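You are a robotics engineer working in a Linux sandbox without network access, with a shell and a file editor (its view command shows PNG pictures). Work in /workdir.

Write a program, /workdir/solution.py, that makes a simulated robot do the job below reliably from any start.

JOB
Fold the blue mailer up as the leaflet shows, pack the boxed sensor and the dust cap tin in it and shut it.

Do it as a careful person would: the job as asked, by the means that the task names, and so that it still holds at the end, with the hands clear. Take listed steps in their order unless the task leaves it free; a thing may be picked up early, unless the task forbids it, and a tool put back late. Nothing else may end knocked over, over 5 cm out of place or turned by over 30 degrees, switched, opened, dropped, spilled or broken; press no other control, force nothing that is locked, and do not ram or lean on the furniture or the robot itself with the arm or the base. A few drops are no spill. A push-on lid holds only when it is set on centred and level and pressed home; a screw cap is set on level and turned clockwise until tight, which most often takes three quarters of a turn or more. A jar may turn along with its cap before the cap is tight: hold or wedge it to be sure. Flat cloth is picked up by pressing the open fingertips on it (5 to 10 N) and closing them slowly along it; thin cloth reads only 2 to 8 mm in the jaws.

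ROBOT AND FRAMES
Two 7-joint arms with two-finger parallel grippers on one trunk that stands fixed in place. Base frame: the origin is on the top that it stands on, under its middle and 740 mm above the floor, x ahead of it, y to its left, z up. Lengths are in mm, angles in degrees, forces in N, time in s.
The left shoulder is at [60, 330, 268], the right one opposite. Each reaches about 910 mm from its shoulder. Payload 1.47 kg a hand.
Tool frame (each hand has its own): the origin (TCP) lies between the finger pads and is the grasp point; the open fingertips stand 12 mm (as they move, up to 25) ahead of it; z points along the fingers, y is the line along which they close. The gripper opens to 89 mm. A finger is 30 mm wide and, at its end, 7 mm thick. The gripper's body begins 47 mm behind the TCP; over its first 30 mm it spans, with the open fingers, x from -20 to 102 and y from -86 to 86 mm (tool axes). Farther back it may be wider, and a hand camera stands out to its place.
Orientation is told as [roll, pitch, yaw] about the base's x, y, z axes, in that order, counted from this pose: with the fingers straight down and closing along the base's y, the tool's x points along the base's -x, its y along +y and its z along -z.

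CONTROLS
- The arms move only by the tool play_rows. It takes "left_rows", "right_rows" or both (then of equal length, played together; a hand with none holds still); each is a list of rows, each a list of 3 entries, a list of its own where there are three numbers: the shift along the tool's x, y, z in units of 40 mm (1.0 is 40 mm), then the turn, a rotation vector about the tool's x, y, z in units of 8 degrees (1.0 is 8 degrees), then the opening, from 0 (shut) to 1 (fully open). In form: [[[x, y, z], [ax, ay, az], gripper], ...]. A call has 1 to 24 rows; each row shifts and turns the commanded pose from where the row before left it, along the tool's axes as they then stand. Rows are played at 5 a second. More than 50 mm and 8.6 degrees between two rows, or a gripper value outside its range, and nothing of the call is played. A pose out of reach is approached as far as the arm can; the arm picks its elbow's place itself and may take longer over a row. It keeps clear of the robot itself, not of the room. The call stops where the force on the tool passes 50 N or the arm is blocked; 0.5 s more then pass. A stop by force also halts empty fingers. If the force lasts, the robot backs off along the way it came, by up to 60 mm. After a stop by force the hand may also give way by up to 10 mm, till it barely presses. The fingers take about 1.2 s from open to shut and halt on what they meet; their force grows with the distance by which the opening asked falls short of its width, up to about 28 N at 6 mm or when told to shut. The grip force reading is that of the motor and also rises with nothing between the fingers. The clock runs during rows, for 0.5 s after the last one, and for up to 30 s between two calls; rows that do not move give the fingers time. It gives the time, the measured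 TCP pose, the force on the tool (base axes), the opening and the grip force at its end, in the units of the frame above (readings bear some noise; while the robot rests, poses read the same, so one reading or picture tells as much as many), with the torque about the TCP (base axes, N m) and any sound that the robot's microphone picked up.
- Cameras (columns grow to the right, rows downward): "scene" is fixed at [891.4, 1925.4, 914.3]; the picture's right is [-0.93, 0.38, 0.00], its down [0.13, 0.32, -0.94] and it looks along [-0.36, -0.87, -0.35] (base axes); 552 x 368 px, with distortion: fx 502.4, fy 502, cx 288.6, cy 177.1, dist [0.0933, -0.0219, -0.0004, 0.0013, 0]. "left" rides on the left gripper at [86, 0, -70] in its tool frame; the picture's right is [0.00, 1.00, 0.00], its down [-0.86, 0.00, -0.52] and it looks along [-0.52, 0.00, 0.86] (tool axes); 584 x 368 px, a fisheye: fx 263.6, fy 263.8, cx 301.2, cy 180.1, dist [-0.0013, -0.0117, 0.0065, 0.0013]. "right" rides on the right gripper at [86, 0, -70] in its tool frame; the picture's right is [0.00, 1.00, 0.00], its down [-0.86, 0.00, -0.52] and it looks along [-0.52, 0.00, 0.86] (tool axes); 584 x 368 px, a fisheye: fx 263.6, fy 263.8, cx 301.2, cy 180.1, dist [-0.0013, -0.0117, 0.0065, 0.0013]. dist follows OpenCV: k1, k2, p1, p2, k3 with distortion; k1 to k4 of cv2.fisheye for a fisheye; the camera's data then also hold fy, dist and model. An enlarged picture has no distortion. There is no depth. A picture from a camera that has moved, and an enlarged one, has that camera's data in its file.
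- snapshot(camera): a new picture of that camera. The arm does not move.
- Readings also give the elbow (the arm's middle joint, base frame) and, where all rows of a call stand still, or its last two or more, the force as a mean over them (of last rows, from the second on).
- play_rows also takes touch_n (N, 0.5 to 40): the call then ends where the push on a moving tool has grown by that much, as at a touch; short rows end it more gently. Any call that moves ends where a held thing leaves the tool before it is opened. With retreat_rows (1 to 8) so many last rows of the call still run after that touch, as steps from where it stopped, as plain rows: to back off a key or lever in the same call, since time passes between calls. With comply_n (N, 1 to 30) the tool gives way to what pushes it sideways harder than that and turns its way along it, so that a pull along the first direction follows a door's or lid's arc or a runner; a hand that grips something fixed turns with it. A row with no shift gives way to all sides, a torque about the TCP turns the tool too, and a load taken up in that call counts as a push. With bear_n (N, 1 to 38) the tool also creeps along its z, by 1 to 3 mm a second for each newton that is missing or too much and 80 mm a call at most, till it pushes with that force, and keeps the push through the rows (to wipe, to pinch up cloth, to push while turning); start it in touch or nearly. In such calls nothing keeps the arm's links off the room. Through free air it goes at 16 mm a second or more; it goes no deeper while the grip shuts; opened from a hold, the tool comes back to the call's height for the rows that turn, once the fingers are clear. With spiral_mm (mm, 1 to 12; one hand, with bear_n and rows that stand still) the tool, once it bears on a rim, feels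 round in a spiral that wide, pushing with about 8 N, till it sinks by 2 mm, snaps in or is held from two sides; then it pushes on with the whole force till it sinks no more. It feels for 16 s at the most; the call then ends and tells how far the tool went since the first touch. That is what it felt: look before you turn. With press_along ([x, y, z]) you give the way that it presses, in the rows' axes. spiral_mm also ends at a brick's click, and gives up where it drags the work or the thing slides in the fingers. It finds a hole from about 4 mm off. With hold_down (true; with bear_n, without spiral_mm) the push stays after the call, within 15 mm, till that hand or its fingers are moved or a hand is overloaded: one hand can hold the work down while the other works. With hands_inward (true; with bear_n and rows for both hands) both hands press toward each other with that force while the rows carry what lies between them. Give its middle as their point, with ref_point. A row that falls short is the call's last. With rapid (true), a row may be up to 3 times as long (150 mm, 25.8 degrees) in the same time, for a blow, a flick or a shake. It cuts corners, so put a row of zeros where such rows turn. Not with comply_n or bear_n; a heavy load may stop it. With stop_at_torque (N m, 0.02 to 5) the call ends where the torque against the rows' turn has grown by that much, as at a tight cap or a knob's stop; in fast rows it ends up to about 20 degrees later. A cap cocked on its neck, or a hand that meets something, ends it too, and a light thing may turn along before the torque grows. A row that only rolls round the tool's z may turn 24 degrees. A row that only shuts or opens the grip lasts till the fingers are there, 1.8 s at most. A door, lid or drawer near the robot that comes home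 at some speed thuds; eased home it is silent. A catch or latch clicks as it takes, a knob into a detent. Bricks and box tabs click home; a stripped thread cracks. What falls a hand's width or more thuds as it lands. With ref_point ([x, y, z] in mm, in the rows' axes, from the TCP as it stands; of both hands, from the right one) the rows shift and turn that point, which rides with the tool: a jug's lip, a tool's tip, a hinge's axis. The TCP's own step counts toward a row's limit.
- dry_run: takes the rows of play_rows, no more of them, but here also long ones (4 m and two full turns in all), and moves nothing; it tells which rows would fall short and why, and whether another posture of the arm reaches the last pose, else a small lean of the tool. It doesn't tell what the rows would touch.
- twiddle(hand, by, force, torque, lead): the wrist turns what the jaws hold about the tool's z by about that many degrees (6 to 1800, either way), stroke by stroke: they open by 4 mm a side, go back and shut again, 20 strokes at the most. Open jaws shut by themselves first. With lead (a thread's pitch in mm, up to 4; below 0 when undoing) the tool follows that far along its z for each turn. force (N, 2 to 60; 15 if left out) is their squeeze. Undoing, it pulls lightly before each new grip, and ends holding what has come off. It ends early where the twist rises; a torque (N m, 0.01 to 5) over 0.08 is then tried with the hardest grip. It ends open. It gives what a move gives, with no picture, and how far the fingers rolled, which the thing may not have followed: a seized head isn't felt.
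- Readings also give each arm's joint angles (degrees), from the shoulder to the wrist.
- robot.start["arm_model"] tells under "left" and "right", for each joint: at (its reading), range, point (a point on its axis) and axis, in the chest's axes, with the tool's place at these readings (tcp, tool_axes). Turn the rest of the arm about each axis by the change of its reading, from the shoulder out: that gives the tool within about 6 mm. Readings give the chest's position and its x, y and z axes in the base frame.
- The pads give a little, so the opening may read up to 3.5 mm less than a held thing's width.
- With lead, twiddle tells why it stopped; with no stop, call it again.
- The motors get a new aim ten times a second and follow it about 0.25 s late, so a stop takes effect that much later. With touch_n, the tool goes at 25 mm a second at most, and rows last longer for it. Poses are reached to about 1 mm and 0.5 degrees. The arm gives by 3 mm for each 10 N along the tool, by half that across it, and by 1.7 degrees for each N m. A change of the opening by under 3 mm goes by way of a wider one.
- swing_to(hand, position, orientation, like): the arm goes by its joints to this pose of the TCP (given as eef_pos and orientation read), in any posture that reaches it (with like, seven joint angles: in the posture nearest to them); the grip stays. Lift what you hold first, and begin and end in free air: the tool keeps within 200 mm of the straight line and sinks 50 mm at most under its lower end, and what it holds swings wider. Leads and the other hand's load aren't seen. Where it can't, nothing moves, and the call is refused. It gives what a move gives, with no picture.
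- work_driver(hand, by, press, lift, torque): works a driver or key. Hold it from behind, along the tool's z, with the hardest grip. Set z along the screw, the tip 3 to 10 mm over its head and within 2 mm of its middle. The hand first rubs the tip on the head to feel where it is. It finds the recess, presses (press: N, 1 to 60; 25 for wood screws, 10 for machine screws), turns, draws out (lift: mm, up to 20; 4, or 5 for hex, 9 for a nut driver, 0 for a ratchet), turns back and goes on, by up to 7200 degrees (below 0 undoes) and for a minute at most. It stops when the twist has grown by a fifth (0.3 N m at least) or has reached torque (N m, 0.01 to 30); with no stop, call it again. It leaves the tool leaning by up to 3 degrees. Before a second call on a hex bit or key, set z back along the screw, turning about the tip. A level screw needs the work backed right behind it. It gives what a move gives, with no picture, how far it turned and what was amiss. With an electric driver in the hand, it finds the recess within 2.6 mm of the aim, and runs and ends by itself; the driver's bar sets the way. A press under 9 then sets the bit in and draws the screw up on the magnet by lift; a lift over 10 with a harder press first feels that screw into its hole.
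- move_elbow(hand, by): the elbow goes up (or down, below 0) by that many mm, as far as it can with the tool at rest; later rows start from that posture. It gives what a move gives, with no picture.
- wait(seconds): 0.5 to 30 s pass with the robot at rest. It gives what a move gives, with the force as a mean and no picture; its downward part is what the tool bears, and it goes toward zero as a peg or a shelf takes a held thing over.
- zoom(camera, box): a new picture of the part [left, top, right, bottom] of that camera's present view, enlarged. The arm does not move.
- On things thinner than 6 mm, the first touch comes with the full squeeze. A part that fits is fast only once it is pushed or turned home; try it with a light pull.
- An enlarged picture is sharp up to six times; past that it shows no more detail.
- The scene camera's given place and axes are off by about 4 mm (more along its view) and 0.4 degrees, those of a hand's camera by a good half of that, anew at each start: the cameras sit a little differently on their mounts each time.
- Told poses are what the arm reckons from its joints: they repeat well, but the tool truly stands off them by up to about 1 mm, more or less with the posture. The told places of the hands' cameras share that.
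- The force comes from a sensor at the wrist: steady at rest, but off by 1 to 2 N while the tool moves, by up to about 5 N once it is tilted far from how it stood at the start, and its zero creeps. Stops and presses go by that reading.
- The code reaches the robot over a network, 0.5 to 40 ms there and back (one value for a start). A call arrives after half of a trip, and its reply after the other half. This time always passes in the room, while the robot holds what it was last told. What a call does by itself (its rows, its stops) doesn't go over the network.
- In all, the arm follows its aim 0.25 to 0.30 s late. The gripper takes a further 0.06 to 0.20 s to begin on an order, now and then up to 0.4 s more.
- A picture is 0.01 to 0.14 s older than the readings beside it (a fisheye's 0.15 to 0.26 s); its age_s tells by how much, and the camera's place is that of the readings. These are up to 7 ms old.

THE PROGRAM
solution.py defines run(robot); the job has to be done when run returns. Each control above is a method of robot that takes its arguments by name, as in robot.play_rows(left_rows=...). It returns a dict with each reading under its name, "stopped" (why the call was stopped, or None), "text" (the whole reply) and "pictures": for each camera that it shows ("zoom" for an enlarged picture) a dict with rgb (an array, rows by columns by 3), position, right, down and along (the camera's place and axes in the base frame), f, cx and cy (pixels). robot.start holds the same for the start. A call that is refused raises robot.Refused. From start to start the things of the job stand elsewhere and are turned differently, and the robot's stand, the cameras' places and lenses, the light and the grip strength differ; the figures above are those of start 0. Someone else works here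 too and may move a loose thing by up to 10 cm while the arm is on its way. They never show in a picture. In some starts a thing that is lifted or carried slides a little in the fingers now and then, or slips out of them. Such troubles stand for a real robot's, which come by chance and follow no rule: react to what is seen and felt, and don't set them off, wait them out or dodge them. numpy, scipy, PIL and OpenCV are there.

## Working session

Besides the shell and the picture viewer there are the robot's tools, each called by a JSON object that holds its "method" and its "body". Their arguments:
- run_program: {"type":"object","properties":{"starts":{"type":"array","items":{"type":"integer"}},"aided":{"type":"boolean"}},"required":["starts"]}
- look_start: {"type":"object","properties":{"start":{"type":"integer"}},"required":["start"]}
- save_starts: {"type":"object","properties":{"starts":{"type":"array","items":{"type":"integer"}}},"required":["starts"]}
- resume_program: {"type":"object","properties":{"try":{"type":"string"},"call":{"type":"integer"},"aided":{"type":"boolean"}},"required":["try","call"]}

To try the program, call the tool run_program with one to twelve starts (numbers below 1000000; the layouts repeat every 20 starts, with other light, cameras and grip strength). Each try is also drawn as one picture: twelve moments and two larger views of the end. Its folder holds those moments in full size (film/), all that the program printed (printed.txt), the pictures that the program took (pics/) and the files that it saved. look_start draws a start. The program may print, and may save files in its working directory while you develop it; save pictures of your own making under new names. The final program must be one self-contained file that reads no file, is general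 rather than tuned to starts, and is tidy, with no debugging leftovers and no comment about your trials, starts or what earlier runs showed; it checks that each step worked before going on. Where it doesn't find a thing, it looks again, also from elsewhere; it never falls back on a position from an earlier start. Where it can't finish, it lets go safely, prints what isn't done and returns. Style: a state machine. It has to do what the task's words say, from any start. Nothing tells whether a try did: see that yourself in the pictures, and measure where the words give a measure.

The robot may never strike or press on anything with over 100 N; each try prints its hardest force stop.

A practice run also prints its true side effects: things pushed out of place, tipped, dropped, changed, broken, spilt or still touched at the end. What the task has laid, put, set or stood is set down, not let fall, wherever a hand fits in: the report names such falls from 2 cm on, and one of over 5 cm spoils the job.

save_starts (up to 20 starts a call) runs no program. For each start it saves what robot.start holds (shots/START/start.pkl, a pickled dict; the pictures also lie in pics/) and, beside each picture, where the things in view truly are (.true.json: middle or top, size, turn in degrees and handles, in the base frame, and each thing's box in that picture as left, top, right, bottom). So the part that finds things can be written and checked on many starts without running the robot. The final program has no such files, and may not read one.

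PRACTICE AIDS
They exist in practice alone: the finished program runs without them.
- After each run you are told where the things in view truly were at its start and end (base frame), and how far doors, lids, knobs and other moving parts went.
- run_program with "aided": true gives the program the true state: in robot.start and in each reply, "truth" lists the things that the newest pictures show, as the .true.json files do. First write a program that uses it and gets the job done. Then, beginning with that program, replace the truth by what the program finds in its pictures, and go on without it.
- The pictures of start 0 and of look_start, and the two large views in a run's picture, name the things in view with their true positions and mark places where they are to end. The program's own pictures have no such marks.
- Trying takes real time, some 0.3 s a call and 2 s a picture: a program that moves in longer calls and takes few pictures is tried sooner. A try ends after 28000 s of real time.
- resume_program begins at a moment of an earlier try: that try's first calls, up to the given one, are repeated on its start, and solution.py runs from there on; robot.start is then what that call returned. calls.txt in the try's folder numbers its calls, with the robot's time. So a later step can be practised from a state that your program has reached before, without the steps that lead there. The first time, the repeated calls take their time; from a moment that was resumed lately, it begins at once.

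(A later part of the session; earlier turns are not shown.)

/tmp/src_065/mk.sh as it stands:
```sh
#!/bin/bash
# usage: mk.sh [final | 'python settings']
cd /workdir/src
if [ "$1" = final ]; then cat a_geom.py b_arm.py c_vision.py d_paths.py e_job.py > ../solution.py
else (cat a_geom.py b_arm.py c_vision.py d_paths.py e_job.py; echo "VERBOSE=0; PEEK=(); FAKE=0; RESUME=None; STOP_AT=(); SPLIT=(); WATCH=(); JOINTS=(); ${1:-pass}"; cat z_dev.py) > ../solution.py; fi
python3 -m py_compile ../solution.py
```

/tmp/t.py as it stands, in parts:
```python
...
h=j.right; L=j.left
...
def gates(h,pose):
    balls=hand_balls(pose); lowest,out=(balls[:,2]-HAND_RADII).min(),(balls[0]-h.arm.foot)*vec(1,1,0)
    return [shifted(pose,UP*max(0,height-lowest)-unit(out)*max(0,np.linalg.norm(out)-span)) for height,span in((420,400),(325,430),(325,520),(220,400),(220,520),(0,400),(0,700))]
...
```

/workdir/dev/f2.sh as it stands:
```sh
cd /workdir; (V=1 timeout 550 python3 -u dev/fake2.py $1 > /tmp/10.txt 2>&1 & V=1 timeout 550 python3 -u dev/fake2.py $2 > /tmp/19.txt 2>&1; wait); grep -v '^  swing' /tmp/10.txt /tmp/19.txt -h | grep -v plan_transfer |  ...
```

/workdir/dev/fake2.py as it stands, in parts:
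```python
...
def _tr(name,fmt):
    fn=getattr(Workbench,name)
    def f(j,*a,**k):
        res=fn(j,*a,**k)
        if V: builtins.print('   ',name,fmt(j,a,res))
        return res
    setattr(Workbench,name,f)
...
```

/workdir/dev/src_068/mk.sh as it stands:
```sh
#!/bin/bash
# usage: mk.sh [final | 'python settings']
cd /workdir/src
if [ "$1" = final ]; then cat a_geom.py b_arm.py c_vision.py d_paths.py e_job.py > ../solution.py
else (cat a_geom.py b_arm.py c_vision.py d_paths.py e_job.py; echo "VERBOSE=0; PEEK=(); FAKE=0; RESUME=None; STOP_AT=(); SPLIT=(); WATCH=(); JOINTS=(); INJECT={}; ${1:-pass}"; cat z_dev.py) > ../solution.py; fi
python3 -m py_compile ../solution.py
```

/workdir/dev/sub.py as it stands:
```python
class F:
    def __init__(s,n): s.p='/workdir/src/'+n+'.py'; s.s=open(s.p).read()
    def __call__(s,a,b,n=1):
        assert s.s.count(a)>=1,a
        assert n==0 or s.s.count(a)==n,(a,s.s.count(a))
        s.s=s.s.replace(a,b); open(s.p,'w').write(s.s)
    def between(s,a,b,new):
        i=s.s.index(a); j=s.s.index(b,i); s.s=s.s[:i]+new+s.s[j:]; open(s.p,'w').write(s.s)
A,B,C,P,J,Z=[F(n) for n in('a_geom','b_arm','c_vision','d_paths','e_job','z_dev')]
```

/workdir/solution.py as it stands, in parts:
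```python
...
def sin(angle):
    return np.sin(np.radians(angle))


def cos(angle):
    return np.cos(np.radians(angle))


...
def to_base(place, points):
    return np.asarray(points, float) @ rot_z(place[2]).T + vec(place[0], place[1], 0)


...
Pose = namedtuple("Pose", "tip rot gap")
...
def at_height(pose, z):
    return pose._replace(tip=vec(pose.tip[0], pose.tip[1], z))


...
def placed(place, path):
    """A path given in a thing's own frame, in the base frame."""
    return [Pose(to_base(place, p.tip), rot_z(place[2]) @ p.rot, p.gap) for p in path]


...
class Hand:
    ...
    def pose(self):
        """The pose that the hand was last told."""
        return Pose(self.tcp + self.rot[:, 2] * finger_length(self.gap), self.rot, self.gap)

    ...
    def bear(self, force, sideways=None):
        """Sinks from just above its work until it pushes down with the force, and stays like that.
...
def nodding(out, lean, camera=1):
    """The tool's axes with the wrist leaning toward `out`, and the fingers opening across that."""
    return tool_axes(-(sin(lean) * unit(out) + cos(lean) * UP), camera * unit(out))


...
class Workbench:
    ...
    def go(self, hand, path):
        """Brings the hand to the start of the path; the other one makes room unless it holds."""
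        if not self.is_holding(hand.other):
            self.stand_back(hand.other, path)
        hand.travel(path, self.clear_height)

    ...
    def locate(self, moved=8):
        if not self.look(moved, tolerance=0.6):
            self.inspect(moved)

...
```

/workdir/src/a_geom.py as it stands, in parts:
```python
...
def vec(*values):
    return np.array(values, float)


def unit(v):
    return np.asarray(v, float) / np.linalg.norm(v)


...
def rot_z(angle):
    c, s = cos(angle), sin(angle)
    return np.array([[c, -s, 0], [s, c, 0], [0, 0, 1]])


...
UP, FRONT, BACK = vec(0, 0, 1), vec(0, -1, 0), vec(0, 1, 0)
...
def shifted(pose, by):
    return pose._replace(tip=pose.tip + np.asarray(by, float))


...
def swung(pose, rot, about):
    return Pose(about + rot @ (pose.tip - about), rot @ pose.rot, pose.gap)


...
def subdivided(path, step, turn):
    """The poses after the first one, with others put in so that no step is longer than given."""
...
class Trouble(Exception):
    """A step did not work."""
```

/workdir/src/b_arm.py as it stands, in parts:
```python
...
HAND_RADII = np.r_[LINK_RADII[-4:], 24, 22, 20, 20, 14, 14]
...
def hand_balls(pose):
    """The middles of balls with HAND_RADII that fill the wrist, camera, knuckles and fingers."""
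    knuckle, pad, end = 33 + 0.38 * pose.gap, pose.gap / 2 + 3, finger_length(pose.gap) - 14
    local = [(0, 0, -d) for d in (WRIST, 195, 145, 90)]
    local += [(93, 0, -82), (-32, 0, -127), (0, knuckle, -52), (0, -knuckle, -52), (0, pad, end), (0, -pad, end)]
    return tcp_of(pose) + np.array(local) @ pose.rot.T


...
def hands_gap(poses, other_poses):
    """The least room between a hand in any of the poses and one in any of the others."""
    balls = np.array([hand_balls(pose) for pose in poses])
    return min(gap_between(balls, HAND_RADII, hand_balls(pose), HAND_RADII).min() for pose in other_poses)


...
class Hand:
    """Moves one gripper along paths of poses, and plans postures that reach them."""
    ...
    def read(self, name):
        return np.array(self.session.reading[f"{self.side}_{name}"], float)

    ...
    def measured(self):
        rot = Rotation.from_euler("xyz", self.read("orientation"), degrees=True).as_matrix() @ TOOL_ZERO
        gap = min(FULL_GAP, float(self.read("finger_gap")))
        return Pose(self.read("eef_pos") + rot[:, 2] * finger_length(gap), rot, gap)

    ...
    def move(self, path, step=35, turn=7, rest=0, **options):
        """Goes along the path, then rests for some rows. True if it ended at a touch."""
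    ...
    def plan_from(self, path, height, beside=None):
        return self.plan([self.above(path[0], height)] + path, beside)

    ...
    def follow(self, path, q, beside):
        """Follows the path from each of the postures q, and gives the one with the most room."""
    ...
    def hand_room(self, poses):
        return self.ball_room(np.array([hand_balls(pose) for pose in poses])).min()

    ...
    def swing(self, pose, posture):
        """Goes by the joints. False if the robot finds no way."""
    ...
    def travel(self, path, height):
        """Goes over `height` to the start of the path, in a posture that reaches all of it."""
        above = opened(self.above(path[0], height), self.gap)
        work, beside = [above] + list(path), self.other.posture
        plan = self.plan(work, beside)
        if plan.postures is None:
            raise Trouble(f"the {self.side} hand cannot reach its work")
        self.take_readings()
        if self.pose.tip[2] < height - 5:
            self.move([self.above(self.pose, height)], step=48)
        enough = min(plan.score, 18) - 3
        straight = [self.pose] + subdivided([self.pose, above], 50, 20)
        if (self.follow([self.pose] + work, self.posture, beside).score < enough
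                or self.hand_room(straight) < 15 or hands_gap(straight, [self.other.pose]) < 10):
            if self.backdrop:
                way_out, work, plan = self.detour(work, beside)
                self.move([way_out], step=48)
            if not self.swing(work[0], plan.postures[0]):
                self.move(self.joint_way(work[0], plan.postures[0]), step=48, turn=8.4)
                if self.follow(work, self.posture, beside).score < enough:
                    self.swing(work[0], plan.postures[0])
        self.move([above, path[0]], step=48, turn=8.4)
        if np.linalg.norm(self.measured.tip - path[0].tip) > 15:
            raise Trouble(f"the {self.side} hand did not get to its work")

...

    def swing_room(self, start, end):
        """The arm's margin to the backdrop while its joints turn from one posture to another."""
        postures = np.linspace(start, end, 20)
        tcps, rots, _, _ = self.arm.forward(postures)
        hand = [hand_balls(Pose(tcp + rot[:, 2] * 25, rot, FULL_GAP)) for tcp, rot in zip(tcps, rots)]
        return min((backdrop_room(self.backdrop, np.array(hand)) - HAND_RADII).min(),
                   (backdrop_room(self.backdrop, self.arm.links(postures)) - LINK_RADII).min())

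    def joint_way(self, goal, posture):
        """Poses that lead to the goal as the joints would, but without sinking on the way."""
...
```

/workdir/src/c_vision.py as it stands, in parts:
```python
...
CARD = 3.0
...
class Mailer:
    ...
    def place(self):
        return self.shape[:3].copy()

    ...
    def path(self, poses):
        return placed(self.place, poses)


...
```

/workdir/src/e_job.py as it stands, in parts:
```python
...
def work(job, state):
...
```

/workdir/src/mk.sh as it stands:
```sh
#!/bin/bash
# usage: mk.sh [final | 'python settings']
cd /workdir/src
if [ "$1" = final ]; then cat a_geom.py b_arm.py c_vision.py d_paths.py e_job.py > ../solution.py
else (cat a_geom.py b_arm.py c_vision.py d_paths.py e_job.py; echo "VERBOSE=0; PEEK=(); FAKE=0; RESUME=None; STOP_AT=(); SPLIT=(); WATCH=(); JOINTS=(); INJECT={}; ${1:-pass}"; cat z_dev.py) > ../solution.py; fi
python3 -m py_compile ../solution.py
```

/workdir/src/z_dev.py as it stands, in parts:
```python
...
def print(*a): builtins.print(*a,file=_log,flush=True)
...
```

```bash
cd /workdir && python3 - <<'EOF'
exec(open('/workdir/dev/sub.py').read())
B.between('''        straight = [self.pose] + subdivided''','''    def swing_room''','''        straight, way_in = [self.pose] + subdivided([self.pose, above], 50, 20), []
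        if (self.follow([self.pose] + work, self.posture, beside).score < enough
                or self.hand_room(straight) < 15 or hands_gap(straight, [self.other.pose]) < 10):
            if self.backdrop:
                way_out, way_in, plan = self.detour(work, beside)
                self.move(way_out, step=48)
            self.take_posture(way_in + work, plan.postures[0], enough)
        self.move(way_in + [above, path[0]], step=48, turn=8.4)
        if np.linalg.norm(self.measured.tip - path[0].tip) > 15:
            raise Trouble(f"the {self.side} hand did not get to its work")

    def take_posture(self, path, posture, enough):
        """Goes to the start of the path by a swing, or else by rows and then by a small swing."""
        if not self.swing(path[0], posture):
            self.move(self.joint_way(path[0], posture), step=48, turn=8.4)
            if self.follow(path, self.posture, self.other.posture).score < enough:
                self.swing(path[0], posture)

    def ways_clear(self, pose):
        """Short ways from the pose that lead up, in toward the shoulder or round to the hand's own side."""
        balls = hand_balls(pose)
        lowest, out = (balls[:, 2] - HAND_RADII).min(), (balls[0] - self.arm.foot) * vec(1, 1, 0)
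        ends = [shifted(pose, UP * max(0, height - lowest) - unit(out) * max(0, np.linalg.norm(out) - span))
                for height, span in ((325, 430), (325, 520), (420, 400), (220, 400), (220, 520), (0, 400), (0, 700))]
        arc = [swung(ends[0], rot_z(angle * self.sign), self.arm.foot) for angle in range(0, 81, 20)]
        return [[end] for end in ends] + [arc[:3], arc]

    def detour(self, work, beside):
        """The ways to and from a swing that stays clear of the backdrop, and the plan from there on."""
        exits = [(way, self.follow([self.pose] + way, self.posture, beside)) for way in self.ways_clear(self.pose)]
        entries = [(way[::-1], self.plan(way[::-1] + work, beside)) for way in self.ways_clear(work[0])]
        best = (-10,)
        for (way_out, leaving), (way_in, plan) in product(exits, entries):
            if leaving.postures is not None and plan.postures is not None:
                room = self.swing_room(leaving.postures[-1], plan.postures[0])
                score = min(room - 40, plan.score, leaving.score + 10, 15) - len(way_out + way_in) / 4
                best = max(best, (score, way_out, way_in, plan), key=first)
        if len(best) == 1:
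            raise Trouble(f"the {self.side} hand has no way round the leaflet")
        return best[1:]

''')
EOF
sed -n 283,306p src/b_arm.py
bash dev/f2.sh 10 19 | grep -v "drag\|carry\|seek_st"
```

```text
    def travel(self, path, height):
        """Goes over `height` to the start of the path, in a posture that reaches all of it."""
        above = opened(self.above(path[0], height), self.gap)
        work, beside = [above] + list(path), self.other.posture
        plan = self.plan(work, beside)
        if plan.postures is None:
            raise Trouble(f"the {self.side} hand cannot reach its work")
        self.take_readings()
        if self.pose.tip[2] < height - 5:
            self.move([self.above(self.pose, height)], step=48)
        enough = min(plan.score, 18) - 3
        straight, way_in = [self.pose] + subdivided([self.pose, above], 50, 20), []
        if (self.follow([self.pose] + work, self.posture, beside).score < enough
                or self.hand_room(straight) < 15 or hands_gap(straight, [self.other.pose]) < 10):
            if self.backdrop:
                way_out, way_in, plan = self.detour(work, beside)
                self.move(way_out, step=48)
            self.take_posture(way_in + work, plan.postures[0], enough)
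        self.move(way_in + [above, path[0]], step=48, turn=8.4)
        if np.linalg.norm(self.measured.tip - path[0].tip) > 15:
            raise Trouble(f"the {self.side} hand did not get to its work")

    def take_posture(self, path, posture, enough):
        """Goes to the start of the path by a swing, or else by rows and then by a small swing."""
#### start 10
== find the things t 54 cpu 1.5 [  44. -161. -167.]
== make room t 143 cpu 24.5 [  44. -161. -167.]
== raise the front wall t 417 cpu 40.8 [  62.7 -183.8 -246.2]
== set the front wall t 468 cpu 11.7 [ 160.   80. -225.]
== raise the back wall t 584 cpu 19.0 [ 305.  350. -396.]
  WARN call 481 t 609 left {'ik': -1, 'room': -5} ['fold_ears', 'bring_to', 'let_go']
  WARN call 485 t 611 left {'room': -12} ['bring_to', 'pinch', 'go', 'travel']
  WARN call 519 t 642 left {'room': -42} ['fold_ears', 'bring_to', 'let_go']
  WARN call 523 t 644 left {'room': -43} ['pinch', 'go', 'stand_back', 'travel']
== fold the left ears t 690 cpu 27.5 [ 215.  100. -480.]
  WARN call 564 t 713 left {'ik': -1, 'arms': -3} ['lock_side', 'seat_tabs']
  WARN call 565 t 715 left {'arms': -1} ['lock_side', 'seat_tabs']
== lock the left wall t 729 cpu 0.2 [ 215.  100. -480.]
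== fold the right ears t 809 cpu 16.8 [ 290.  230. -630.]
== lock the right wall t 839 cpu 0.2 [ 290.  230. -630.]
== pack the sensor t 919 cpu 10.9 [ 260.   80. -690.]
== pack the tin t 944 cpu 2.1 [ 260.   80. -690.]
  WARN call 775 t 973 right {'sh': -1} ['fold_wing', 'bring_to', 'let_go']
  WARN call 779 t 975 right {'sh': -6} ['pinch', 'go', 'stand_back', 'travel']
== fold the right wing t 1010 cpu 23.8 [ 360.  280. -855.]
   at ['fold_tuck:957', 'go:118', 'travel:298', 'detour:332']
Could not fold the tuck flap: the right hand has no way round the leaflet.
   at ['fold_tuck:957', 'go:118', 'travel:298', 'detour:332']
Could not fold the tuck flap: the right hand has no way round the leaflet.
Not done: fold the tuck flap, fold the left wing, check the flaps, shut the lid.
t 1072 calls 866 swings 32 warns 8 cpu 199
#### start 19
== find the things t 51 cpu 1.0 [  97. -155. -104.]
== make room t 93 cpu 1.2 [  97. -155. -104.]
== raise the front wall t 477 cpu 41.4 [239.1 100.5  21.3]
== set the front wall t 516 cpu 8.9 [240.  40. 135.]
== raise the back wall t 642 cpu 15.3 [320. 340. -45.]
== fold the left ears t 711 cpu 36.9 [ 245.   80. -123.]
  WARN call 594 t 734 left {'ik': -1, 'arms': -3} ['lock_side', 'seat_tabs']
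  WARN call 595 t 736 left {'arms': -1} ['lock_side', 'seat_tabs']
== lock the left wall t 750 cpu 0.2 [ 245.   80. -123.]
== fold the right ears t 810 cpu 24.1 [ 275.  100. -285.]
== lock the right wall t 840 cpu 0.2 [ 275.  100. -285.]
== pack the sensor t 892 cpu 8.3 [ 260.   80. -270.]
== pack the tin t 917 cpu 0.8 [ 260.   80. -270.]
== fold the right wing t 970 cpu 22.0 [ 280.  100. -330.]
b_arm:360: UserWarning: Gimbal lock detected. Setting third angle to zero since it is not possible to uniquely determine all angles.
== fold the tuck flap t 1018 cpu 26.8 [ 280.  160. -240.]
== fold the left wing t 1034 cpu 0.1 [ 280.  160. -240.]
== check the flaps t 1061 cpu 9.2 [ 340.  220. -240.]
== shut the lid t 1123 cpu 1.0 [ 341.7  221.  -240. ]
The mailer is folded, packed and shut.
t 1123 calls 887 swings 20 warns 2 cpu 197
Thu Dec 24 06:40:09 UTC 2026
```

```bash
cd /workdir && sed -i 's/for height,span in((420,400).*$/for height,span in((325,430),(325,300),(420,300),(520,300),(520,400),(600,300),(680,300))]/' /tmp/t.py && cat >> /tmp/t.py <<'EOF'
for w in h.ways_clear(work[0])[-2:]:
    p=h.plan(w[::-1]+work,beside); print(w[-1].tip,round(p.score),p.postures[0] if p.postures is not None else None)
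for w in h.ways_clear(rest)[-2:]:
    e=h.follow([rest]+w,q,beside); p=h.plan([gates(h,work[0])[3]]+work,beside); print(w[-1].tip,round(e.score),e.postures is not None and h.swing_room(e.postures[-1],p.postures[0]))
EOF
python3 /tmp/t.py
```

```text
298.9674439593552 [286.7 230.  299. ] [286.7 -29.4 299. ] 15.750396421511358 [ 40.7  26.9  11.  129.8 -42.7 -68.8  12. ] [[-33.9 -39.4   0.4 130.4   0.3  89.  -13.5]]
[25, 25, 25, 25, 25, 25, -99]
[286.7 230.  379. ] 13 [ 49.8  15.4  -0.8 127.2 -47.4 -62.8  26.7] [5, 5, -16, -48, -48, -88]
[240.8 169.  379. ] 13 [ 50.4   3.5  -1.6 144.2 -46.  -66.4  22.6] [46, 46, 24, -11, -11, -55]
[240.8 169.  474. ] 20 [ 23.4  -7.8  21.2 134.5 -57.6 -57.5  44.3] [52, 52, 37, 12, 12, -20]
[240.8 169.  574. ] 14 [ 42.8 -10.8   0.8 116.7 -75.3 -48.5  68.6] [56, 56, 47, 27, 27, 2]
[286.7 230.  574. ] 19 [ 21.8   4.2  24.7 100.4 -77.1 -44.9  69.7] [16, 16, 8, -10, -10, -38]
[240.8 169.  654. ] 0 [ 75.1  -8.9 -27.7  94.8 -97.4 -42.6  94.5] [52, 52, 44, 34, 34, 26]
[240.8 169.  734. ] -8 [ 87.2 -22.5 -14.9 101.6  54.9  20.3 -59.1] [146, 146, 159, 160, 160, 157]
[593.7 -46.6 379. ] -13 [  61.2   -7.5  -40.5  128.8  132.5   41.  -146.1]
[ 651.  -455.8  379. ] -99 None
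[ 139.8 -592.6  340. ] 25 44.7654199690794
[ -47.6 -582.3  340. ] 25 47.487027849196465
```

```bash
cd /workdir && python3 - <<'EOF'
exec(open('/workdir/dev/sub.py').read())
B('''                for height, span in ((325, 430), (325, 520), (420, 400), (220, 400), (220, 520), (0, 400), (0, 700))]
        arc = [swung(ends[0], rot_z(angle * self.sign), self.arm.foot) for angle in range(0, 81, 20)]
        return [[end] for end in ends] + [arc[:3], arc]
''','''                for height, span in ((325, 430), (325, 300), (420, 300), (220, 520), (220, 350), (0, 700), (0, 350))]
        arc = [swung(ends[0], rot_z(angle * self.sign), self.arm.foot) for angle in (0, 20, 40)]
        return [[end] for end in ends] + [arc]
''')
Z('''_travel=Hand.travel''','''def _tr(cls,name,fmt):
    fn=getattr(cls,name)
    def f(j,*a,**k):
        res=fn(j,*a,**k); print('   ',name,fmt(j,a,res)); return res
    setattr(cls,name,f)
_tr(Workbench,'seek_station',lambda j,a,r:(a[0].name,r.place.round().tolist(),r.holder,tuple(r.grip)))
_tr(Workbench,'look_ahead',lambda j,a,r:j.backdrop)
_travel=Hand.travel''')
EOF
grep -n "seek_station\|look_ahead" src/z_dev.py | cut -c1-120; src/mk.sh 'TRIES=2'; (V=1 timeout 550 python3 -u dev/fake2.py 10 > /tmp/10.txt 2>&1 &)
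```

```text
87:_tr(Workbench,'seek_station',lambda j,a,r:(a[0].name,r.place.round().tolist(),r.holder,tuple(r.grip)))
88:_tr(Workbench,'look_ahead',lambda j,a,r:j.backdrop)
```

{"method": "run_program", "body": {"starts": [10,19], "aided": true}}

```text
start 10: the program ran to its end; ended at 446 s after 306 calls; force stops 0; side effects: none; picture: runs/071_start10/film.png
truly, at the start (base frame, mm): blue mailer middle [44.0, -161.0, 2.0], turned -167.0 degrees; boxed sensor middle [250.0, 42.0, 10.0], turned -131.0 degrees; blue mailer inside top [45.0, -165.0, 3.0], turned -167.0 degrees; dust cap tin middle [65.0, 183.0, 9.0], turned 28.0 degrees; leaflet middle [459.0, -83.0, 133.0], turned -101.0 degrees; blue mailer left lid wing middle [178.0, -302.0, 2.0], turned to 0.0 degrees (shut 90.0, open 0.0); blue mailer tuck flap middle [99.0, -400.0, 2.0], turned to -0.0 degrees (shut 90.0, open 0.0); blue mailer lid middle [81.0, -324.0, 2.0], turned to -0.0 degrees (shut 90.0, open 0.0); blue mailer left back ear middle [168.0, -218.0, 2.0], turned to 0.0 degrees (shut 90.0, open 0.0); blue mailer left inner wall middle [226.0, -120.0, 2.0], turned to 0.0 degrees (shut 90.0, open 0.0); blue mailer back wall middle [63.0, -243.0, 2.0], turned to -0.0 degrees (shut 90.0, open 0.0); blue mailer left wall top middle [193.0, -127.0, 2.0], turned to 0.0 degrees (shut 90.0, open 0.0); blue mailer right lid wing middle [-16.0, -346.0, 2.0], turned to 0.0 degrees (shut 90.0, open 0.0); blue mailer left outer wall middle [160.0, -135.0, 2.0], turned to -0.0 degrees (shut 90.0, open 0.0); blue mailer left front ear middle [132.0, -57.0, 2.0], turned to -0.0 degrees (shut 90.0, open 0.0); blue mailer right back ear middle [-43.0, -266.0, 2.0], turned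 to 0.0 degrees (shut 90.0, open 0.0)
truly, at the end (base frame, mm): blue mailer middle [29.0, -171.0, 2.0], turned 161.0 degrees; boxed sensor middle [249.0, -353.0, 10.0], turned -3.0 degrees; blue mailer inside top [28.0, -175.0, 3.0], turned 161.0 degrees; dust cap tin middle [326.0, -396.0, 9.0], turned -106.0 degrees; blue mailer right outer wall middle [-83.0, -132.0, 2.0], turned to -0.0 degrees (shut 90.0, open 0.0); blue mailer right wall top middle [-115.0, -121.0, 2.0], turned to 0.4 degrees (shut 90.0, open 0.0); blue mailer right inner wall middle [-147.0, -110.0, 2.0], turned to -0.0 degrees (shut 90.0, open 0.0); blue mailer right front ear middle [-46.0, -58.0, 2.0], turned to 0.0 degrees (shut 90.0, open 0.0); blue mailer right back ear middle [-101.0, -214.0, 2.0], turned to 0.0 degrees (shut 90.0, open 0.0); blue mailer front wall middle [57.0, -92.0, 2.0], turned to 0.0 degrees (shut 90.0, open 0.0); blue mailer back wall middle [1.0, -251.0, 2.0], turned to 0.0 degrees (shut 90.0, open 0.0); blue mailer right lid wing middle [-120.0, -296.0, 2.0], turned to 0.0 degrees (shut 90.0, open 0.0); blue mailer lid middle [-26.0, -329.0, 2.0], turned to 0.0 degrees (shut 90.0, open 0.0); blue mailer left outer wall middle [141.0, -211.0, 2.0], turned to -0.0 degrees (shut 90.0, open 0.0); blue mailer left front ear middle [159.0, -129.0, 2.0], turned to 0.0 degrees (shut 90.0, open 0.0); blue mailer left back ear middle [104.0, -285.0, 2.0], turned to 0.0 degrees (shut 90.0, open 0.0)
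truly, parts that move: blue mailer left lid wing turns from 90 (shut) to 0 (open) degrees: 0 at the start, 0 to 0 on the way, 0 at the end; blue mailer tuck flap turns from 90 (shut) to 0 (open) degrees: -0 at the start, -0 to -0 on the way, -0 at the end; blue mailer lid turns from 90 (shut) to 0 (open) degrees: -0 at the start, -0 to -0 on the way, 0 at the end; blue mailer left back ear turns from 90 (shut) to 0 (open) degrees: 0 at the start, 0 to 0 on the way, 0 at the end; blue mailer left inner wall turns from 90 (shut) to 0 (open) degrees: 0 at the start, 0 to 0 on the way, -0 at the end; blue mailer back wall turns from 90 (shut) to 0 (open) degrees: -0 at the start, -0 to -0 on the way, 0 at the end; blue mailer left wall top turns from 90 (shut) to 0 (open) degrees: 0 at the start, 0 to 0.2 on the way, 0.2 at the end; blue mailer right lid wing turns from 90 (shut) to 0 (open) degrees: 0 at the start, 0 to 0 on the way, 0 at the end

start 19: the program ran to its end; ended at 960 s after 799 calls; force stops 0; side effects: none; picture: runs/071_start19/film.png
truly, at the start (base frame, mm): blue mailer middle [97.0, -155.0, 2.0], turned -104.0 degrees; boxed sensor middle [315.0, 148.0, 10.0], turned 85.0 degrees; blue mailer inside top [101.0, -156.0, 3.0], turned -104.0 degrees; dust cap tin middle [279.0, -5.0, 9.0], turned -85.0 degrees; leaflet middle [567.0, -88.0, 133.0], turned -78.0 degrees; blue mailer left lid wing middle [283.0, -100.0, 2.0], turned to 0.0 degrees (shut 90.0, open 0.0); blue mailer tuck flap middle [334.0, -216.0, 2.0], turned to -0.0 degrees (shut 90.0, open 0.0); blue mailer left back ear middle [204.0, -70.0, 2.0], turned to 0.0 degrees (shut 90.0, open 0.0); blue mailer right lid wing middle [234.0, -292.0, 2.0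], turned to 0.0 degrees (shut 90.0, open 0.0); blue mailer left inner wall middle [143.0, 25.0, 2.0], turned to 0.0 degrees (shut 90.0, open 0.0); blue mailer left wall top middle [135.0, -7.0, 2.0], turned to 0.0 degrees (shut 90.0, open 0.0); blue mailer lid middle [258.0, -196.0, 2.0], turned to -0.0 degrees (shut 90.0, open 0.0); blue mailer left outer wall middle [126.0, -40.0, 2.0], turned to -0.0 degrees (shut 90.0, open 0.0); blue mailer right back ear middle [150.0, -280.0, 2.0], turned to 0.0 degrees (shut 90.0, open 0.0); blue mailer back wall middle [178.0, -176.0, 2.0], turned to -0.0 degrees (shut 90.0, open 0.0)
truly, at the end (base frame, mm): blue mailer middle [136.0, 47.0, 2.0], turned -94.0 degrees; boxed sensor middle [348.0, -316.0, 10.0], turned 0.0 degrees; blue mailer inside top [140.0, 46.0, 3.0], turned -94.0 degrees; dust cap tin middle [289.0, -372.0, 9.0], turned -83.0 degrees; blue mailer back wall middle [220.0, 41.0, 2.0], turned to -0.0 degrees (shut 90.0, open 0.0); blue mailer front wall middle [53.0, 53.0, 2.0], turned to 0.1 degrees (shut 90.0, open 0.0); blue mailer left outer wall middle [144.0, 165.0, 2.0], turned to 0.0 degrees (shut 90.0, open 0.0); blue mailer right outer wall middle [128.0, -72.0, 2.0], turned to 0.0 degrees (shut 90.0, open 0.0); blue mailer left back ear middle [226.0, 149.0, 2.0], turned to 0.0 degrees (shut 90.0, open 0.0); blue mailer left front ear middle [61.0, 161.0, 2.0], turned to 0.0 degrees (shut 90.0, open 0.0); blue mailer right back ear middle [211.0, -67.0, 2.0], turned to 0.2 degrees (shut 90.0, open 0.0); blue mailer right front ear middle [46.0, -56.0, 2.0], turned to 0.0 degrees (shut 90.0, open 0.0); blue mailer left wall top middle [147.0, 199.0, 2.0], turned to -0.0 degrees (shut 90.0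, open 0.0); blue mailer right wall top middle [125.0, -106.0, 2.0], turned to -0.0 degrees (shut 90.0, open 0.0); blue mailer lid middle [302.0, 35.0, 2.0], turned to -0.0 degrees (shut 90.0, open 0.0); blue mailer left inner wall middle [149.0, 232.0, 2.0], turned to -0.0 degrees (shut 90.0, open 0.0)
truly, parts that move: blue mailer left lid wing turns from 90 (shut) to 0 (open) degrees: 0 at the start, 0 to 0 on the way, 0 at the end; blue mailer tuck flap turns from 90 (shut) to 0 (open) degrees: -0 at the start, -0 to -0 on the way, -0 at the end; blue mailer left back ear turns from 90 (shut) to 0 (open) degrees: 0 at the start, 0 to 0.1 on the way, 0 at the end; blue mailer right lid wing turns from 90 (shut) to 0 (open) degrees: 0 at the start, 0 to 0.2 on the way, 0.2 at the end; blue mailer left inner wall turns from 90 (shut) to 0 (open) degrees: 0 at the start, 0 to 0 on the way, -0 at the end; blue mailer left wall top turns from 90 (shut) to 0 (open) degrees: 0 at the start, 0 to 0 on the way, -0 at the end; blue mailer lid turns from 90 (shut) to 0 (open) degrees: -0 at the start, -0 to -0 on the way, -0 at the end; blue mailer left outer wall turns from 90 (shut) to 0 (open) degrees: -0 at the start, -0 to -0 on the way, 0 at the end
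```

```bash
cd /workdir; cut -c1-170 runs/071_start10/log.txt; echo; cut -c1-170 runs/071_start19/log.txt | head -90; tail -8 /tmp/10.txt | cut -c1-160
```

```text
== find the things call0 t0.0 real0
    look_ahead Backdrop(leaflet=array([460. , -84. , -10.5]), wall=np.float64(672.0))
  L1 t55 [  46. -162.  193.] err[-1.4  0.8 -0.3] ag0.95 o145429 d0.3 
== make room call35 t55.1 real58
  item boxed sensor [250.  40. 230.] share0.75 err[ 0.1 -2. ] z10.0 tilt0 
  item boxed sensor [ 258. -357.  360.] share0.77 err[ 2.  -2.1] z10.0 tilt0 
  item dust cap tin [ 67. 185.   0.] share0.84 err[1.8 1.8] z9.0 tilt0 
  item dust cap tin [261.  80.  45.] share0.84 err[0.8 2. ] z9.0 tilt0 
  item dust cap tin [262.  76.  45.] share0.83 err[ 1.5 -1.8] z9.0 tilt0 
  item dust cap tin [ 328. -396. -135.] share0.83 err[ 1.6 -0.1] z9.0 tilt0 
== raise the front wall call94 t171.4 real189
  L2 t172 [  47. -164.  193.] err[-1.8  3.4 -0.1] ag0.87 o15533 d0.5 
    seek_station ('front wall', [280.0, 280.0, 0.0], 'left', (0, 1))
  L3 t206 [  46. -163.  193.] err[-1.8  2.6 -0.3] ag0.96 o93071 d0.3 
  L4 t225 [  40. -176.  188.] err[-1.2  1.6  0.3] ag0.98 o45208 d0.3 
  L5 t233 [  42. -176.  188.] err[-2.9  1.1  0.4] ag0.88 o72290 d0.3 
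  L6 t253 [  24. -173.  178.] err[-2.2  1.9 -0.5] ag0.98 o40110 d0.3 
    REACH 268.6 raise_front/drag/go/travel/travel ["left hand out of reach, approached as far as the arm can: row 2 (row 2: the arm would meet the robot's body; short by 
Could not raise the front wall: the left hand did not get to its work.
== raise the front wall call151 t268.6 real315
  L7 t270 [  23. -170.  179.] err[-0.7 -1.  -0.5] ag0.94 o58594 d0.3 
    refused swing_to it found no way there; nothing moved left [ -93. -167.  150.] [ 67.  28.  53. 105. -38.  70. -46.]
    refused swing_to it found no way there; nothing moved left [ -93. -167.  150.] [ 67.  28.  53. 105. -38.  70. -46.]
  L8 t277 [  23. -170.  178.] err[-1.4 -1.3 -0.6] ag0.92 o79184 d0.2 
  L9 t299 [  23. -166.  175.] err[-0.8 -0.9 -0.5] ag0.97 o44534 d0.3 
  L10 t305 [  23. -166.  175.] err[-1.4 -0.7 -0.5] ag0.89 o78832 d0.3 
  L11 t327 [  24. -165.  173.] err[-0.5 -1.2 -0.4] ag0.96 o44547 d0.3 
  L12 t343 [  25. -167.  173.] err[-2.6  1.  -0.5] ag0.88 o75392 d0.3 
    STOP 364.3 stopped in row 3 (right hand): the held thing left the tool; the comma raise_front/drag
  L13 t367 [  27. -168.  167.] err[-2.1  1.7 -0.3] ag0.98 o42402 d0.3 
  L14 t382 [  26. -165.  167.] err[-0.7 -1.1 -0.3] ag0.91 o84912 d0.3 
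    REACH 404.9 raise_front/drag ["left hand out of reach, approached as far as the arm can: row 1 (row 1: the arm would meet the robot's body; short by 24.0 mm and 0.0 d
  L15 t406 [  30. -172.  161.] err[-1.8 -0.2  0.1] ag0.84 o103311 d0.4 
    REACH 409.2 raise_front/drag/go/travel/travel ["left hand out of reach, approached as far as the arm can: row 1 (row 1: the arm would meet the robot's body; short by 
    REACH 410.2 raise_front/drag/go/travel/travel ["left hand out of reach, approached as far as the arm can: row 1 (row 1: the arm would meet the robot's body; short by 
    refused swing_to it found no way there; nothing moved left [ -74. -137.  151.] [ 74.  10.  33. 120.  -7.  52. -88.]
    refused swing_to it found no way there; nothing moved left [ -74. -137.  151.] [ 74.  10.  33. 120.  -7.  52. -88.]
  L16 t414 [  29. -171.  161.] err[-0.8 -1.3  0.2] ag0.88 o85397 d0.3 
    REACH 429.6 raise_front/drag ["left hand out of reach, approached as far as the arm can: row 1 (row 1: the arm would meet the robot's body; short by 18.0 mm and 0.0 d
  L17 t431 [  30. -172.  161.] err[-1.  -0.4 -0.4] ag0.82 o102423 d0.4 
    REACH 433.7 raise_front/drag/go/travel/travel ["left hand out of reach, approached as far as the arm can: row 1 (row 1: the arm would meet the robot's body; short by 
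    REACH 434.6 raise_front/drag/go/travel/travel ["left hand out of reach, approached as far as the arm can: row 1 (row 1: the arm would meet the robot's body; short by 
    refused swing_to it found no way there; nothing moved left [ -74. -135.  151.] [ 71.  10.  37. 121.  -7.  52.   2.]
    REACH 437.3 raise_front/drag/go/travel/travel/take_posture ["left hand out of reach, approached as far as the arm can: row 11 (row 11: the arm would meet the robot's 
    refused swing_to it found no way there; nothing moved left [ -74. -135.  151.] [ 71.  10.  37. 121.  -7.  52.   2.]
    REACH 439.8 raise_front/drag/go/travel/travel ["left hand out of reach, approached as far as the arm can: row 5 (row 5: the arm would meet the robot's body; short by 
Could not raise the front wall: the left hand did not get to its work.
    REACH 442.5 withdraw ["left hand out of reach, approached as far as the arm can: row 2 (row 2: the arm would meet the robot's body; short by 20.0 mm and 0.0 degrees)"
    REACH 445.6 withdraw ["left hand out of reach, approached as far as the arm can: row 3 (row 3: the arm would meet the robot's body; short by 32.0 mm and 0.0 degrees)"
Not done: raise the front wall, set the front wall, raise the back wall, fold the left ears, lock the left wall, fold the right ears, lock the right wall, pack the sensor
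end t 445.6 real 541

== find the things call0 t0.0 real0
    look_ahead Backdrop(leaflet=array([564., -92.,  12.]), wall=np.float64(716.0))
  L1 t54 [  98. -156.  256.] err[ 0.4  0.8 -0.4] ag0.99 o173705 d0.2 
== make room call33 t54.0 real56
  item dust cap tin [277.  -7.   0.] share0.79 err[-1.6 -2. ] z9.0 tilt0 
  item dust cap tin [ 287. -374.    0.] share0.79 err[-1.8 -1.5] z9.0 tilt0 
  item boxed sensor [316. 147.  85.] share0.75 err[ 0.8 -1.4] z10.0 tilt0 
  item boxed sensor [340. 189.  80.] share0.76 err[ 0.5 -2.4] z10.0 tilt0 
  item boxed sensor [340. 189.  80.] share0.75 err[ 0.5 -1.6] z10.0 tilt0 
  item boxed sensor [ 346. -318.   -0.] share0.74 err[-1.5 -1.9] z10.0 tilt0 
== raise the front wall call77 t116.4 real118
  L2 t118 [  97. -157.  256.] err[ 1.7  0.8 -0.4] ag0.96 o31088 d0.4 
    seek_station ('front wall', [220.0, 60.0, 30.0], 'left', (0, 1))
  L3 t141 [  97. -157.  256.] err[ 1.9  0.7 -0. ] ag0.91 o107347 d0.6 
  L4 t175 [125. -91. 253.] err[ 1.3  0.6 -0.1] ag0.95 o53828 d0.4 
  L5 t186 [125. -90. 253.] err[ 0.3  0.5 -0.2] ag0.97 o118751 d0.3 
    STOP 212.7 stopped in row 3 (left hand): the held thing left the tool; the comman raise_front/drag
    STOP 216.9 stopped in row 3 (left hand): the held thing left the tool; the comman raise_front/drag
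  L6 t220 [142. -50. 255.] err[-0.3  1.   0. ] ag0.98 o60775 d0.3 
  L7 t226 [142. -51. 255.] err[0.4 0.8 0.1] ag0.96 o124222 d0.4 
  L8 t248 [141. -33. 257.] err[ 0.7  0.2 -0.3] ag0.98 o63911 d0.3 
  L9 t252 [141. -33. 257.] err[ 1.1  0.7 -0.2] ag0.95 o122084 d0.4 
  L10 t274 [140. -24. 258.] err[ 0.2  0.4 -0.2] ag0.98 o63475 d0.3 
  L11 t278 [141. -25. 258.] err[ 0.6  0.7 -0.2] ag0.96 o121771 d0.4 
  L12 t298 [140. -19. 258.] err[ 0.3  0.8 -0.6] ag0.98 o63479 d0.3 
  L13 t303 [140. -20. 258.] err[ 0.7  1.2 -0.6] ag0.95 o121040 d0.4 
  L14 t324 [139. -16. 259.] err[ 0.4  0.1 -0.2] ag0.99 o63426 d0.3 
  L15 t329 [139. -17. 259.] err[ 1.   0.6 -0.1] ag0.95 o121209 d0.4 
  L16 t354 [138.  -7. 260.] err[ 0.1  0.5 -0.2] ag0.98 o62488 d0.3 
  L17 t358 [139.  -8. 260.] err[ 0.5  0.8 -0.2] ag0.95 o120646 d0.4 
  L18 t384 [138.  10. 261.] err[-0.   0.9 -0.7] ag0.98 o61316 d0.3 
  L19 t388 [138.   9. 261.] err[ 0.4  1.4 -0.6] ag0.93 o118889 d0.4 
  L20 t413 [137.  16. 262.] err[0.4 0.2 0.2] ag0.98 o62051 d0.3 
  L21 t418 [138.  15. 262.] err[1.  0.7 0.3] ag0.94 o118716 d0.5 
  L22 t443 [137.  19. 263.] err[-0.1  0.2 -0.3] ag0.97 o61646 d0.3 
  L23 t448 [137.  19. 263.] err[ 0.4  0.5 -0.2] ag0.93 o118766 d0.5 
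  L24 t471 [137.  22. 263.] err[-0.   0.7 -0. ] ag0.98 o62140 d0.3 
  L25 t475 [137.  21. 263.] err[0.5 1.  0.1] ag0.94 o118212 d0.4 
  L26 t499 [136.  23. 263.] err[-0.1  0.4  0.2] ag0.99 o61953 d0.3 
  L27 t504 [137.  23. 263.] err[0.  0.6 0.3] ag0.95 o118233 d0.4 
  L28 t526 [136.  24. 263.] err[-0.3  0.2 -0.7] ag0.99 o61928 d0.3 
  L29 t531 [136.  24. 263.] err[ 0.2  0.5 -0.6] ag0.95 o118129 d0.4 
  L30 t554 [136.  26. 264.] err[ 0.5  1.  -0.4] ag0.98 o62034 d0.3 
Could not raise the front wall: the front wall stays out of reach.
== raise the front wall call441 t553.5 real765
  L31 t555 [136.  26. 264.] err[ 0.4  1.1 -0.4] ag0.98 o62047 d0.3 
  L32 t559 [136.  26. 264.] err[ 0.9  1.3 -0.3] ag0.95 o118007 d0.4 
  L33 t582 [136.  28. 264.] err[-0.1  0.9 -0.3] ag0.98 o62128 d0.3 
  L34 t586 [136.  28. 264.] err[ 0.3  1.2 -0.2] ag0.96 o118016 d0.4 
  L35 t608 [136.  28. 264.] err[-0.4  1.  -0.3] ag0.98 o61945 d0.3 
  L36 t613 [136.  28. 264.] err[ 0.1  1.3 -0.2] ag0.96 o118392 d0.5 
  L37 t635 [136.  29. 264.] err[ 0.1  1.  -0.2] ag0.99 o62112 d0.3 
  L38 t640 [136.  28. 264.] err[ 0.4  1.3 -0.2] ag0.96 o118135 d0.5 
  L39 t661 [136.  30. 264.] err[-0.1  0.2 -0.2] ag0.99 o62376 d0.3 
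  L40 t666 [137.  30. 264.] err[ 0.4  0.6 -0.1] ag0.95 o117876 d0.5 
  L41 t692 [136.  36. 264.] err[ 0.2  0.7 -0.6] ag0.98 o61270 d0.3 
  L42 t697 [136.  35. 264.] err[ 0.6  1.3 -0.5] ag0.95 o117859 d0.5 
  L43 t718 [136.  39. 265.] err[-0.1  0.7 -0.3] ag0.98 o61510 d0.3 
  L44 t723 [136.  38. 265.] err[ 0.5  1.1 -0.2] ag0.95 o117949 d0.5 
  L45 t745 [136.  41. 265.] err[-0.5  1.1  0.1] ag0.98 o61619 d0.3 
  L46 t749 [136.  41. 265.] err[-0.   1.2  0.1] ag0.95 o117583 d0.5 
  L47 t771 [136.  43. 265.] err[-0.6  0.8  0.2] ag0.98 o61492 d0.3 
  L48 t776 [136.  42. 265.] err[-0.   1.2  0.3] ag0.95 o117791 d0.5 
  L49 t797 [136.  43. 265.] err[-0.4  1.1 -0.7] ag0.98 o61639 d0.3 
  L50 t802 [136.  43. 265.] err[-0.   1.4 -0.6] ag0.95 o117796 d0.5 
  L51 t823 [136.  44. 265.] err[ 0.1  0.4 -0.5] ag0.98 o61787 d0.3 
  L52 t828 [137.  43. 266.] err[ 0.5  0.7 -0.4] ag0.95 o117375 d0.5 
  L53 t849 [137.  45. 266.] err[ 0.3  0.7 -0.4] ag0.99 o61372 d0.3 
  L54 t854 [137.  44. 266.] err[ 0.7  1.  -0.3] ag0.95 o117500 d0.5 
  L55 t875 [136.  45. 266.] err[ 0.6  0.5 -0.4] ag0.99 o61725 d0.3 
  L56 t880 [137.  45. 266.] err[ 1.   0.9 -0.3] ag0.95 o117381 d0.5 
  L57 t902 [137.  46. 266.] err[-0.2  0.5 -0.3] ag0.99 o61735 d0.3 
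  L58 t910 [137.  46. 266.] err[ 0.2  0.9 -0.2] ag0.92 o117534 d0.5 
  L59 t934 [137.  47. 266.] err[ 0.5  0.6 -0.2] ag0.98 o61521 d0.3 
  L60 t939 [137.  46. 266.] err[ 0.8  1.  -0.1] ag0.92 o117400 d0.5 
  L61 t960 [137.  47. 266.] err[ 0.2  0.6 -0.2] ag0.98 o61673 d0.3 
Could not raise the front wall: the front wall stays out of reach.
Not done: raise the front wall, set the front wall, raise the back wall, fold the left ears, lock the left wall, fold the right ears, lock the right wall, pack the sensor
end t 960.1 real 1399
    carry ('left', (0, 1), 7, array([ 240.,  240., -960.]))
== check the flaps t 1120 cpu 8.9 [ 240.  240. -960.]
  swing right [169.8 130.2 282.6] ['shut', 'go', 'travel']
  swing left [207.9 221.5 337.4] ['inspect', 'go', 'travel']
  swing left [290.  480.  352.4] ['shut', 'stand_back', 'travel']
== shut the lid t 1190 cpu 1.2 [ 241.7  241.  -960. ]
The mailer is folded, packed and shut.
t 1190 calls 927 swings 38 warns 8 cpu 192
```

View /workdir/runs/071_start10/film.png

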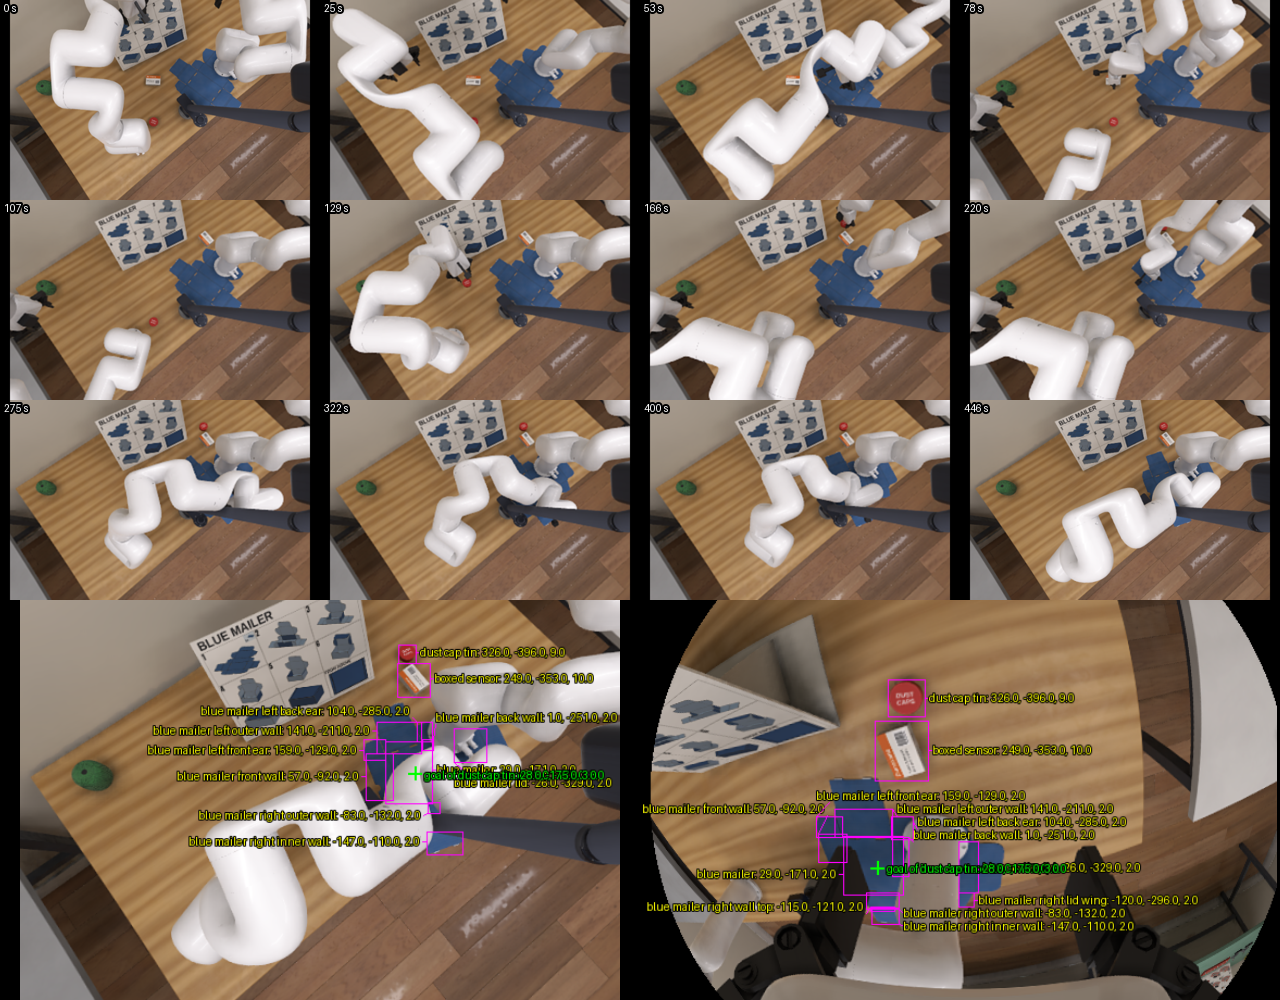

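```bash
cd /workdir && sed -n 1,75p src/c_vision.py | grep -v '^$' | cut -c1-150; cat > dev/x2.py <<'EOF'

def stroke(j,spot,across,gap,force,delta,lean=0):
    start=j.mailer.place; end=start+vec(*delta); best=(-99,None,None)
    for hand,az in product(j.hands,(across,across+180)):
        press=Pose(vec(*spot,CARD+lean/4),nodding((cos(az),sin(az),0),lean),gap)
        path=placed(start,[at_height(press,50),shifted(press,UP*4)])+[placed(start+(end-start)*t,[press])[0] for t in np.linspace(0,1,6)[1:]]
        best=max(best,(hand.plan_from(path,130).score,hand,path),key=first)
    s,hand,path=best
    if s<0: print('no reach',spot); return
    j.go(hand,path); hand.move(path[1:2],rest=2); idle=hand.read('force'); t0=j.session.reading['t']
    hand.bear(force); z=hand.pose.tip[2]; F=[]
    for p in path[2:]:
        hand.move([at_height(p,z)],step=5,turn=1.5); F.append((hand.read('force')-idle).round(1).tolist())
    hand.move([at_height(hand.pose,20),at_height(hand.pose,200)])
    j.mailer.shape[:3]=start+0.6*(end-start); j.locate(30)
    print('STROKE',hand.side,round(s),spot,gap,force,delta,'->',j.mailer.place-start,'spot moved',(to_base(j.mailer.place,(*spot,0))-to_base(start,(*spot,0)))[:2],'of',(path[-1].tip-path[1].tip)[:2],'t',round(j.session.reading['t']-t0),F)
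def work(j,state):
    j.locate()
    for a in EXP: stroke(j,*a)
EOF
src/mk.sh 'RESUME=[("071_start19",77)]; EXP=[((-185,0),0,80,8,(10,40,25)),((-112,170),0,76,8,(0,30,25)),((0,170),0,88,8,(0,30,25)),((0,170),0,88,3,(20,30,25)),((0,0),0,88,3,(30,30,25))]' && cat dev/x2.py >> solution.py
```

```text
# ---------------------------------------------------------------- the things
CARD = 3.0
WALL = 60.7          # height of the front and back walls
HALF_DEPTH = 53.6    # from the middle of the floor to their creases
HALF_WIDTH = 88.3    # from the middle of the floor to the side walls' creases
LID_DEPTH = 103.7
# A panel hangs on its parent by a crease through `point` and folds up about `axis`.
# The floor hangs on the table in this sense: the weight of a half raised lid can tip it up.
Panel = namedtuple("Panel", "parent point axis outline")
def suffix(side):
    return "+" if side > 0 else "-"
def cutting_pattern():
    """The blank's panels by name; a name that ends in + or - lies on that side of x."""
    def both_sides(half):
        return half + [(-x, y) for x, y in reversed(half)]
    def mirrored(outline, sx, sy=1):
        return [(sx * x, sy * y) for x, y in outline]
    def strip(x0, y0, x1, y1):
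        return [(x0, -y0), (x1, -y1), (x1, y1), (x0, y0)]
    rim = HALF_DEPTH + WALL
    ridge = rim + LID_DEPTH
    notch = [(11 * cos(a), 10 * sin(a) - rim) for a in (0, 35, 70)]
    corner = [(49.7 + 22 * cos(a), 249.2 + 22 * sin(a)) for a in (0, 22, 45, 68, 90)]
    ear = [(85, 56.5), (130, 56.5), (133.6, 60), (133.6, 96.2), (109, 110.6), (85, 112)]
    wing = [(77, 116), (95, 121.5), (110.6, 136.4), (123, 152.6), (128, 160), (128, 192), (77, 210)]
    panels = {
        "floor": Panel("table", HALF_DEPTH, "-x", strip(-HALF_WIDTH, HALF_DEPTH, HALF_WIDTH, HALF_DEPTH)),
        "front": Panel("floor", -HALF_DEPTH, "-x", both_sides([(85, -HALF_DEPTH), (85, -rim)] + notch)),
        "back": Panel("floor", HALF_DEPTH, "+x", both_sides([(85, HALF_DEPTH), (85, rim)])),
        "lid": Panel("back", rim, "+x", both_sides([(76, rim), (76, ridge)])),
        "tuck": Panel("lid", ridge, "+x", both_sides([(71.7, ridge)] + corner))}
    for s, sign, axis in ((1, "+", "-y"), (-1, "-", "+y")):
        for name, parent, x, outline in (
                ("front ear", "front", 85, mirrored(ear, 1, -1)),
                ("back ear", "back", 85, ear),
                ("outer", "floor", HALF_WIDTH, strip(HALF_WIDTH, 54.8, 149.4, 54.8)),
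                ("top", "outer" + sign, 149.4, strip(149.4, 50.5, 156.2, 50.5)),
                ("inner", "top" + sign, 156.2, strip(156.2, 50.5, 214.6, 47.5)),
                ("wing", "lid", 77, wing)):
            panels[name + sign] = Panel(parent, s * x, axis, mirrored(outline, s))
    return panels
PANELS = cutting_pattern()
CREASES = list(PANELS)
def outline_samples():
    """Points along all outlines, with their directions and the numbers of their panels."""
    points, directions, owners = [], [], []
    for number, panel in enumerate(PANELS.values()):
        corners = np.array([(x, y, CARD / 2) for x, y in panel.outline])
        if np.cross(corners, np.roll(corners, -1, 0))[:, 2].sum() < 0:
            corners = corners[::-1]
        for a, b in zip(corners, np.roll(corners, -1, 0)):
            count = int(np.linalg.norm(b - a) / 7) + 1
            points += [a + (b - a) * t for t in np.r_[0, (np.arange(count) + 0.5) / count]]
            directions += [0 * a] + [unit(b - a)] * count
            owners += [number] * (count + 1)
    return np.array(points), np.array(directions), np.array(owners)
OUTLINE, OUTLINE_WAY, OUTLINE_PANEL = outline_samples()
def panel_frames(shape):
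```

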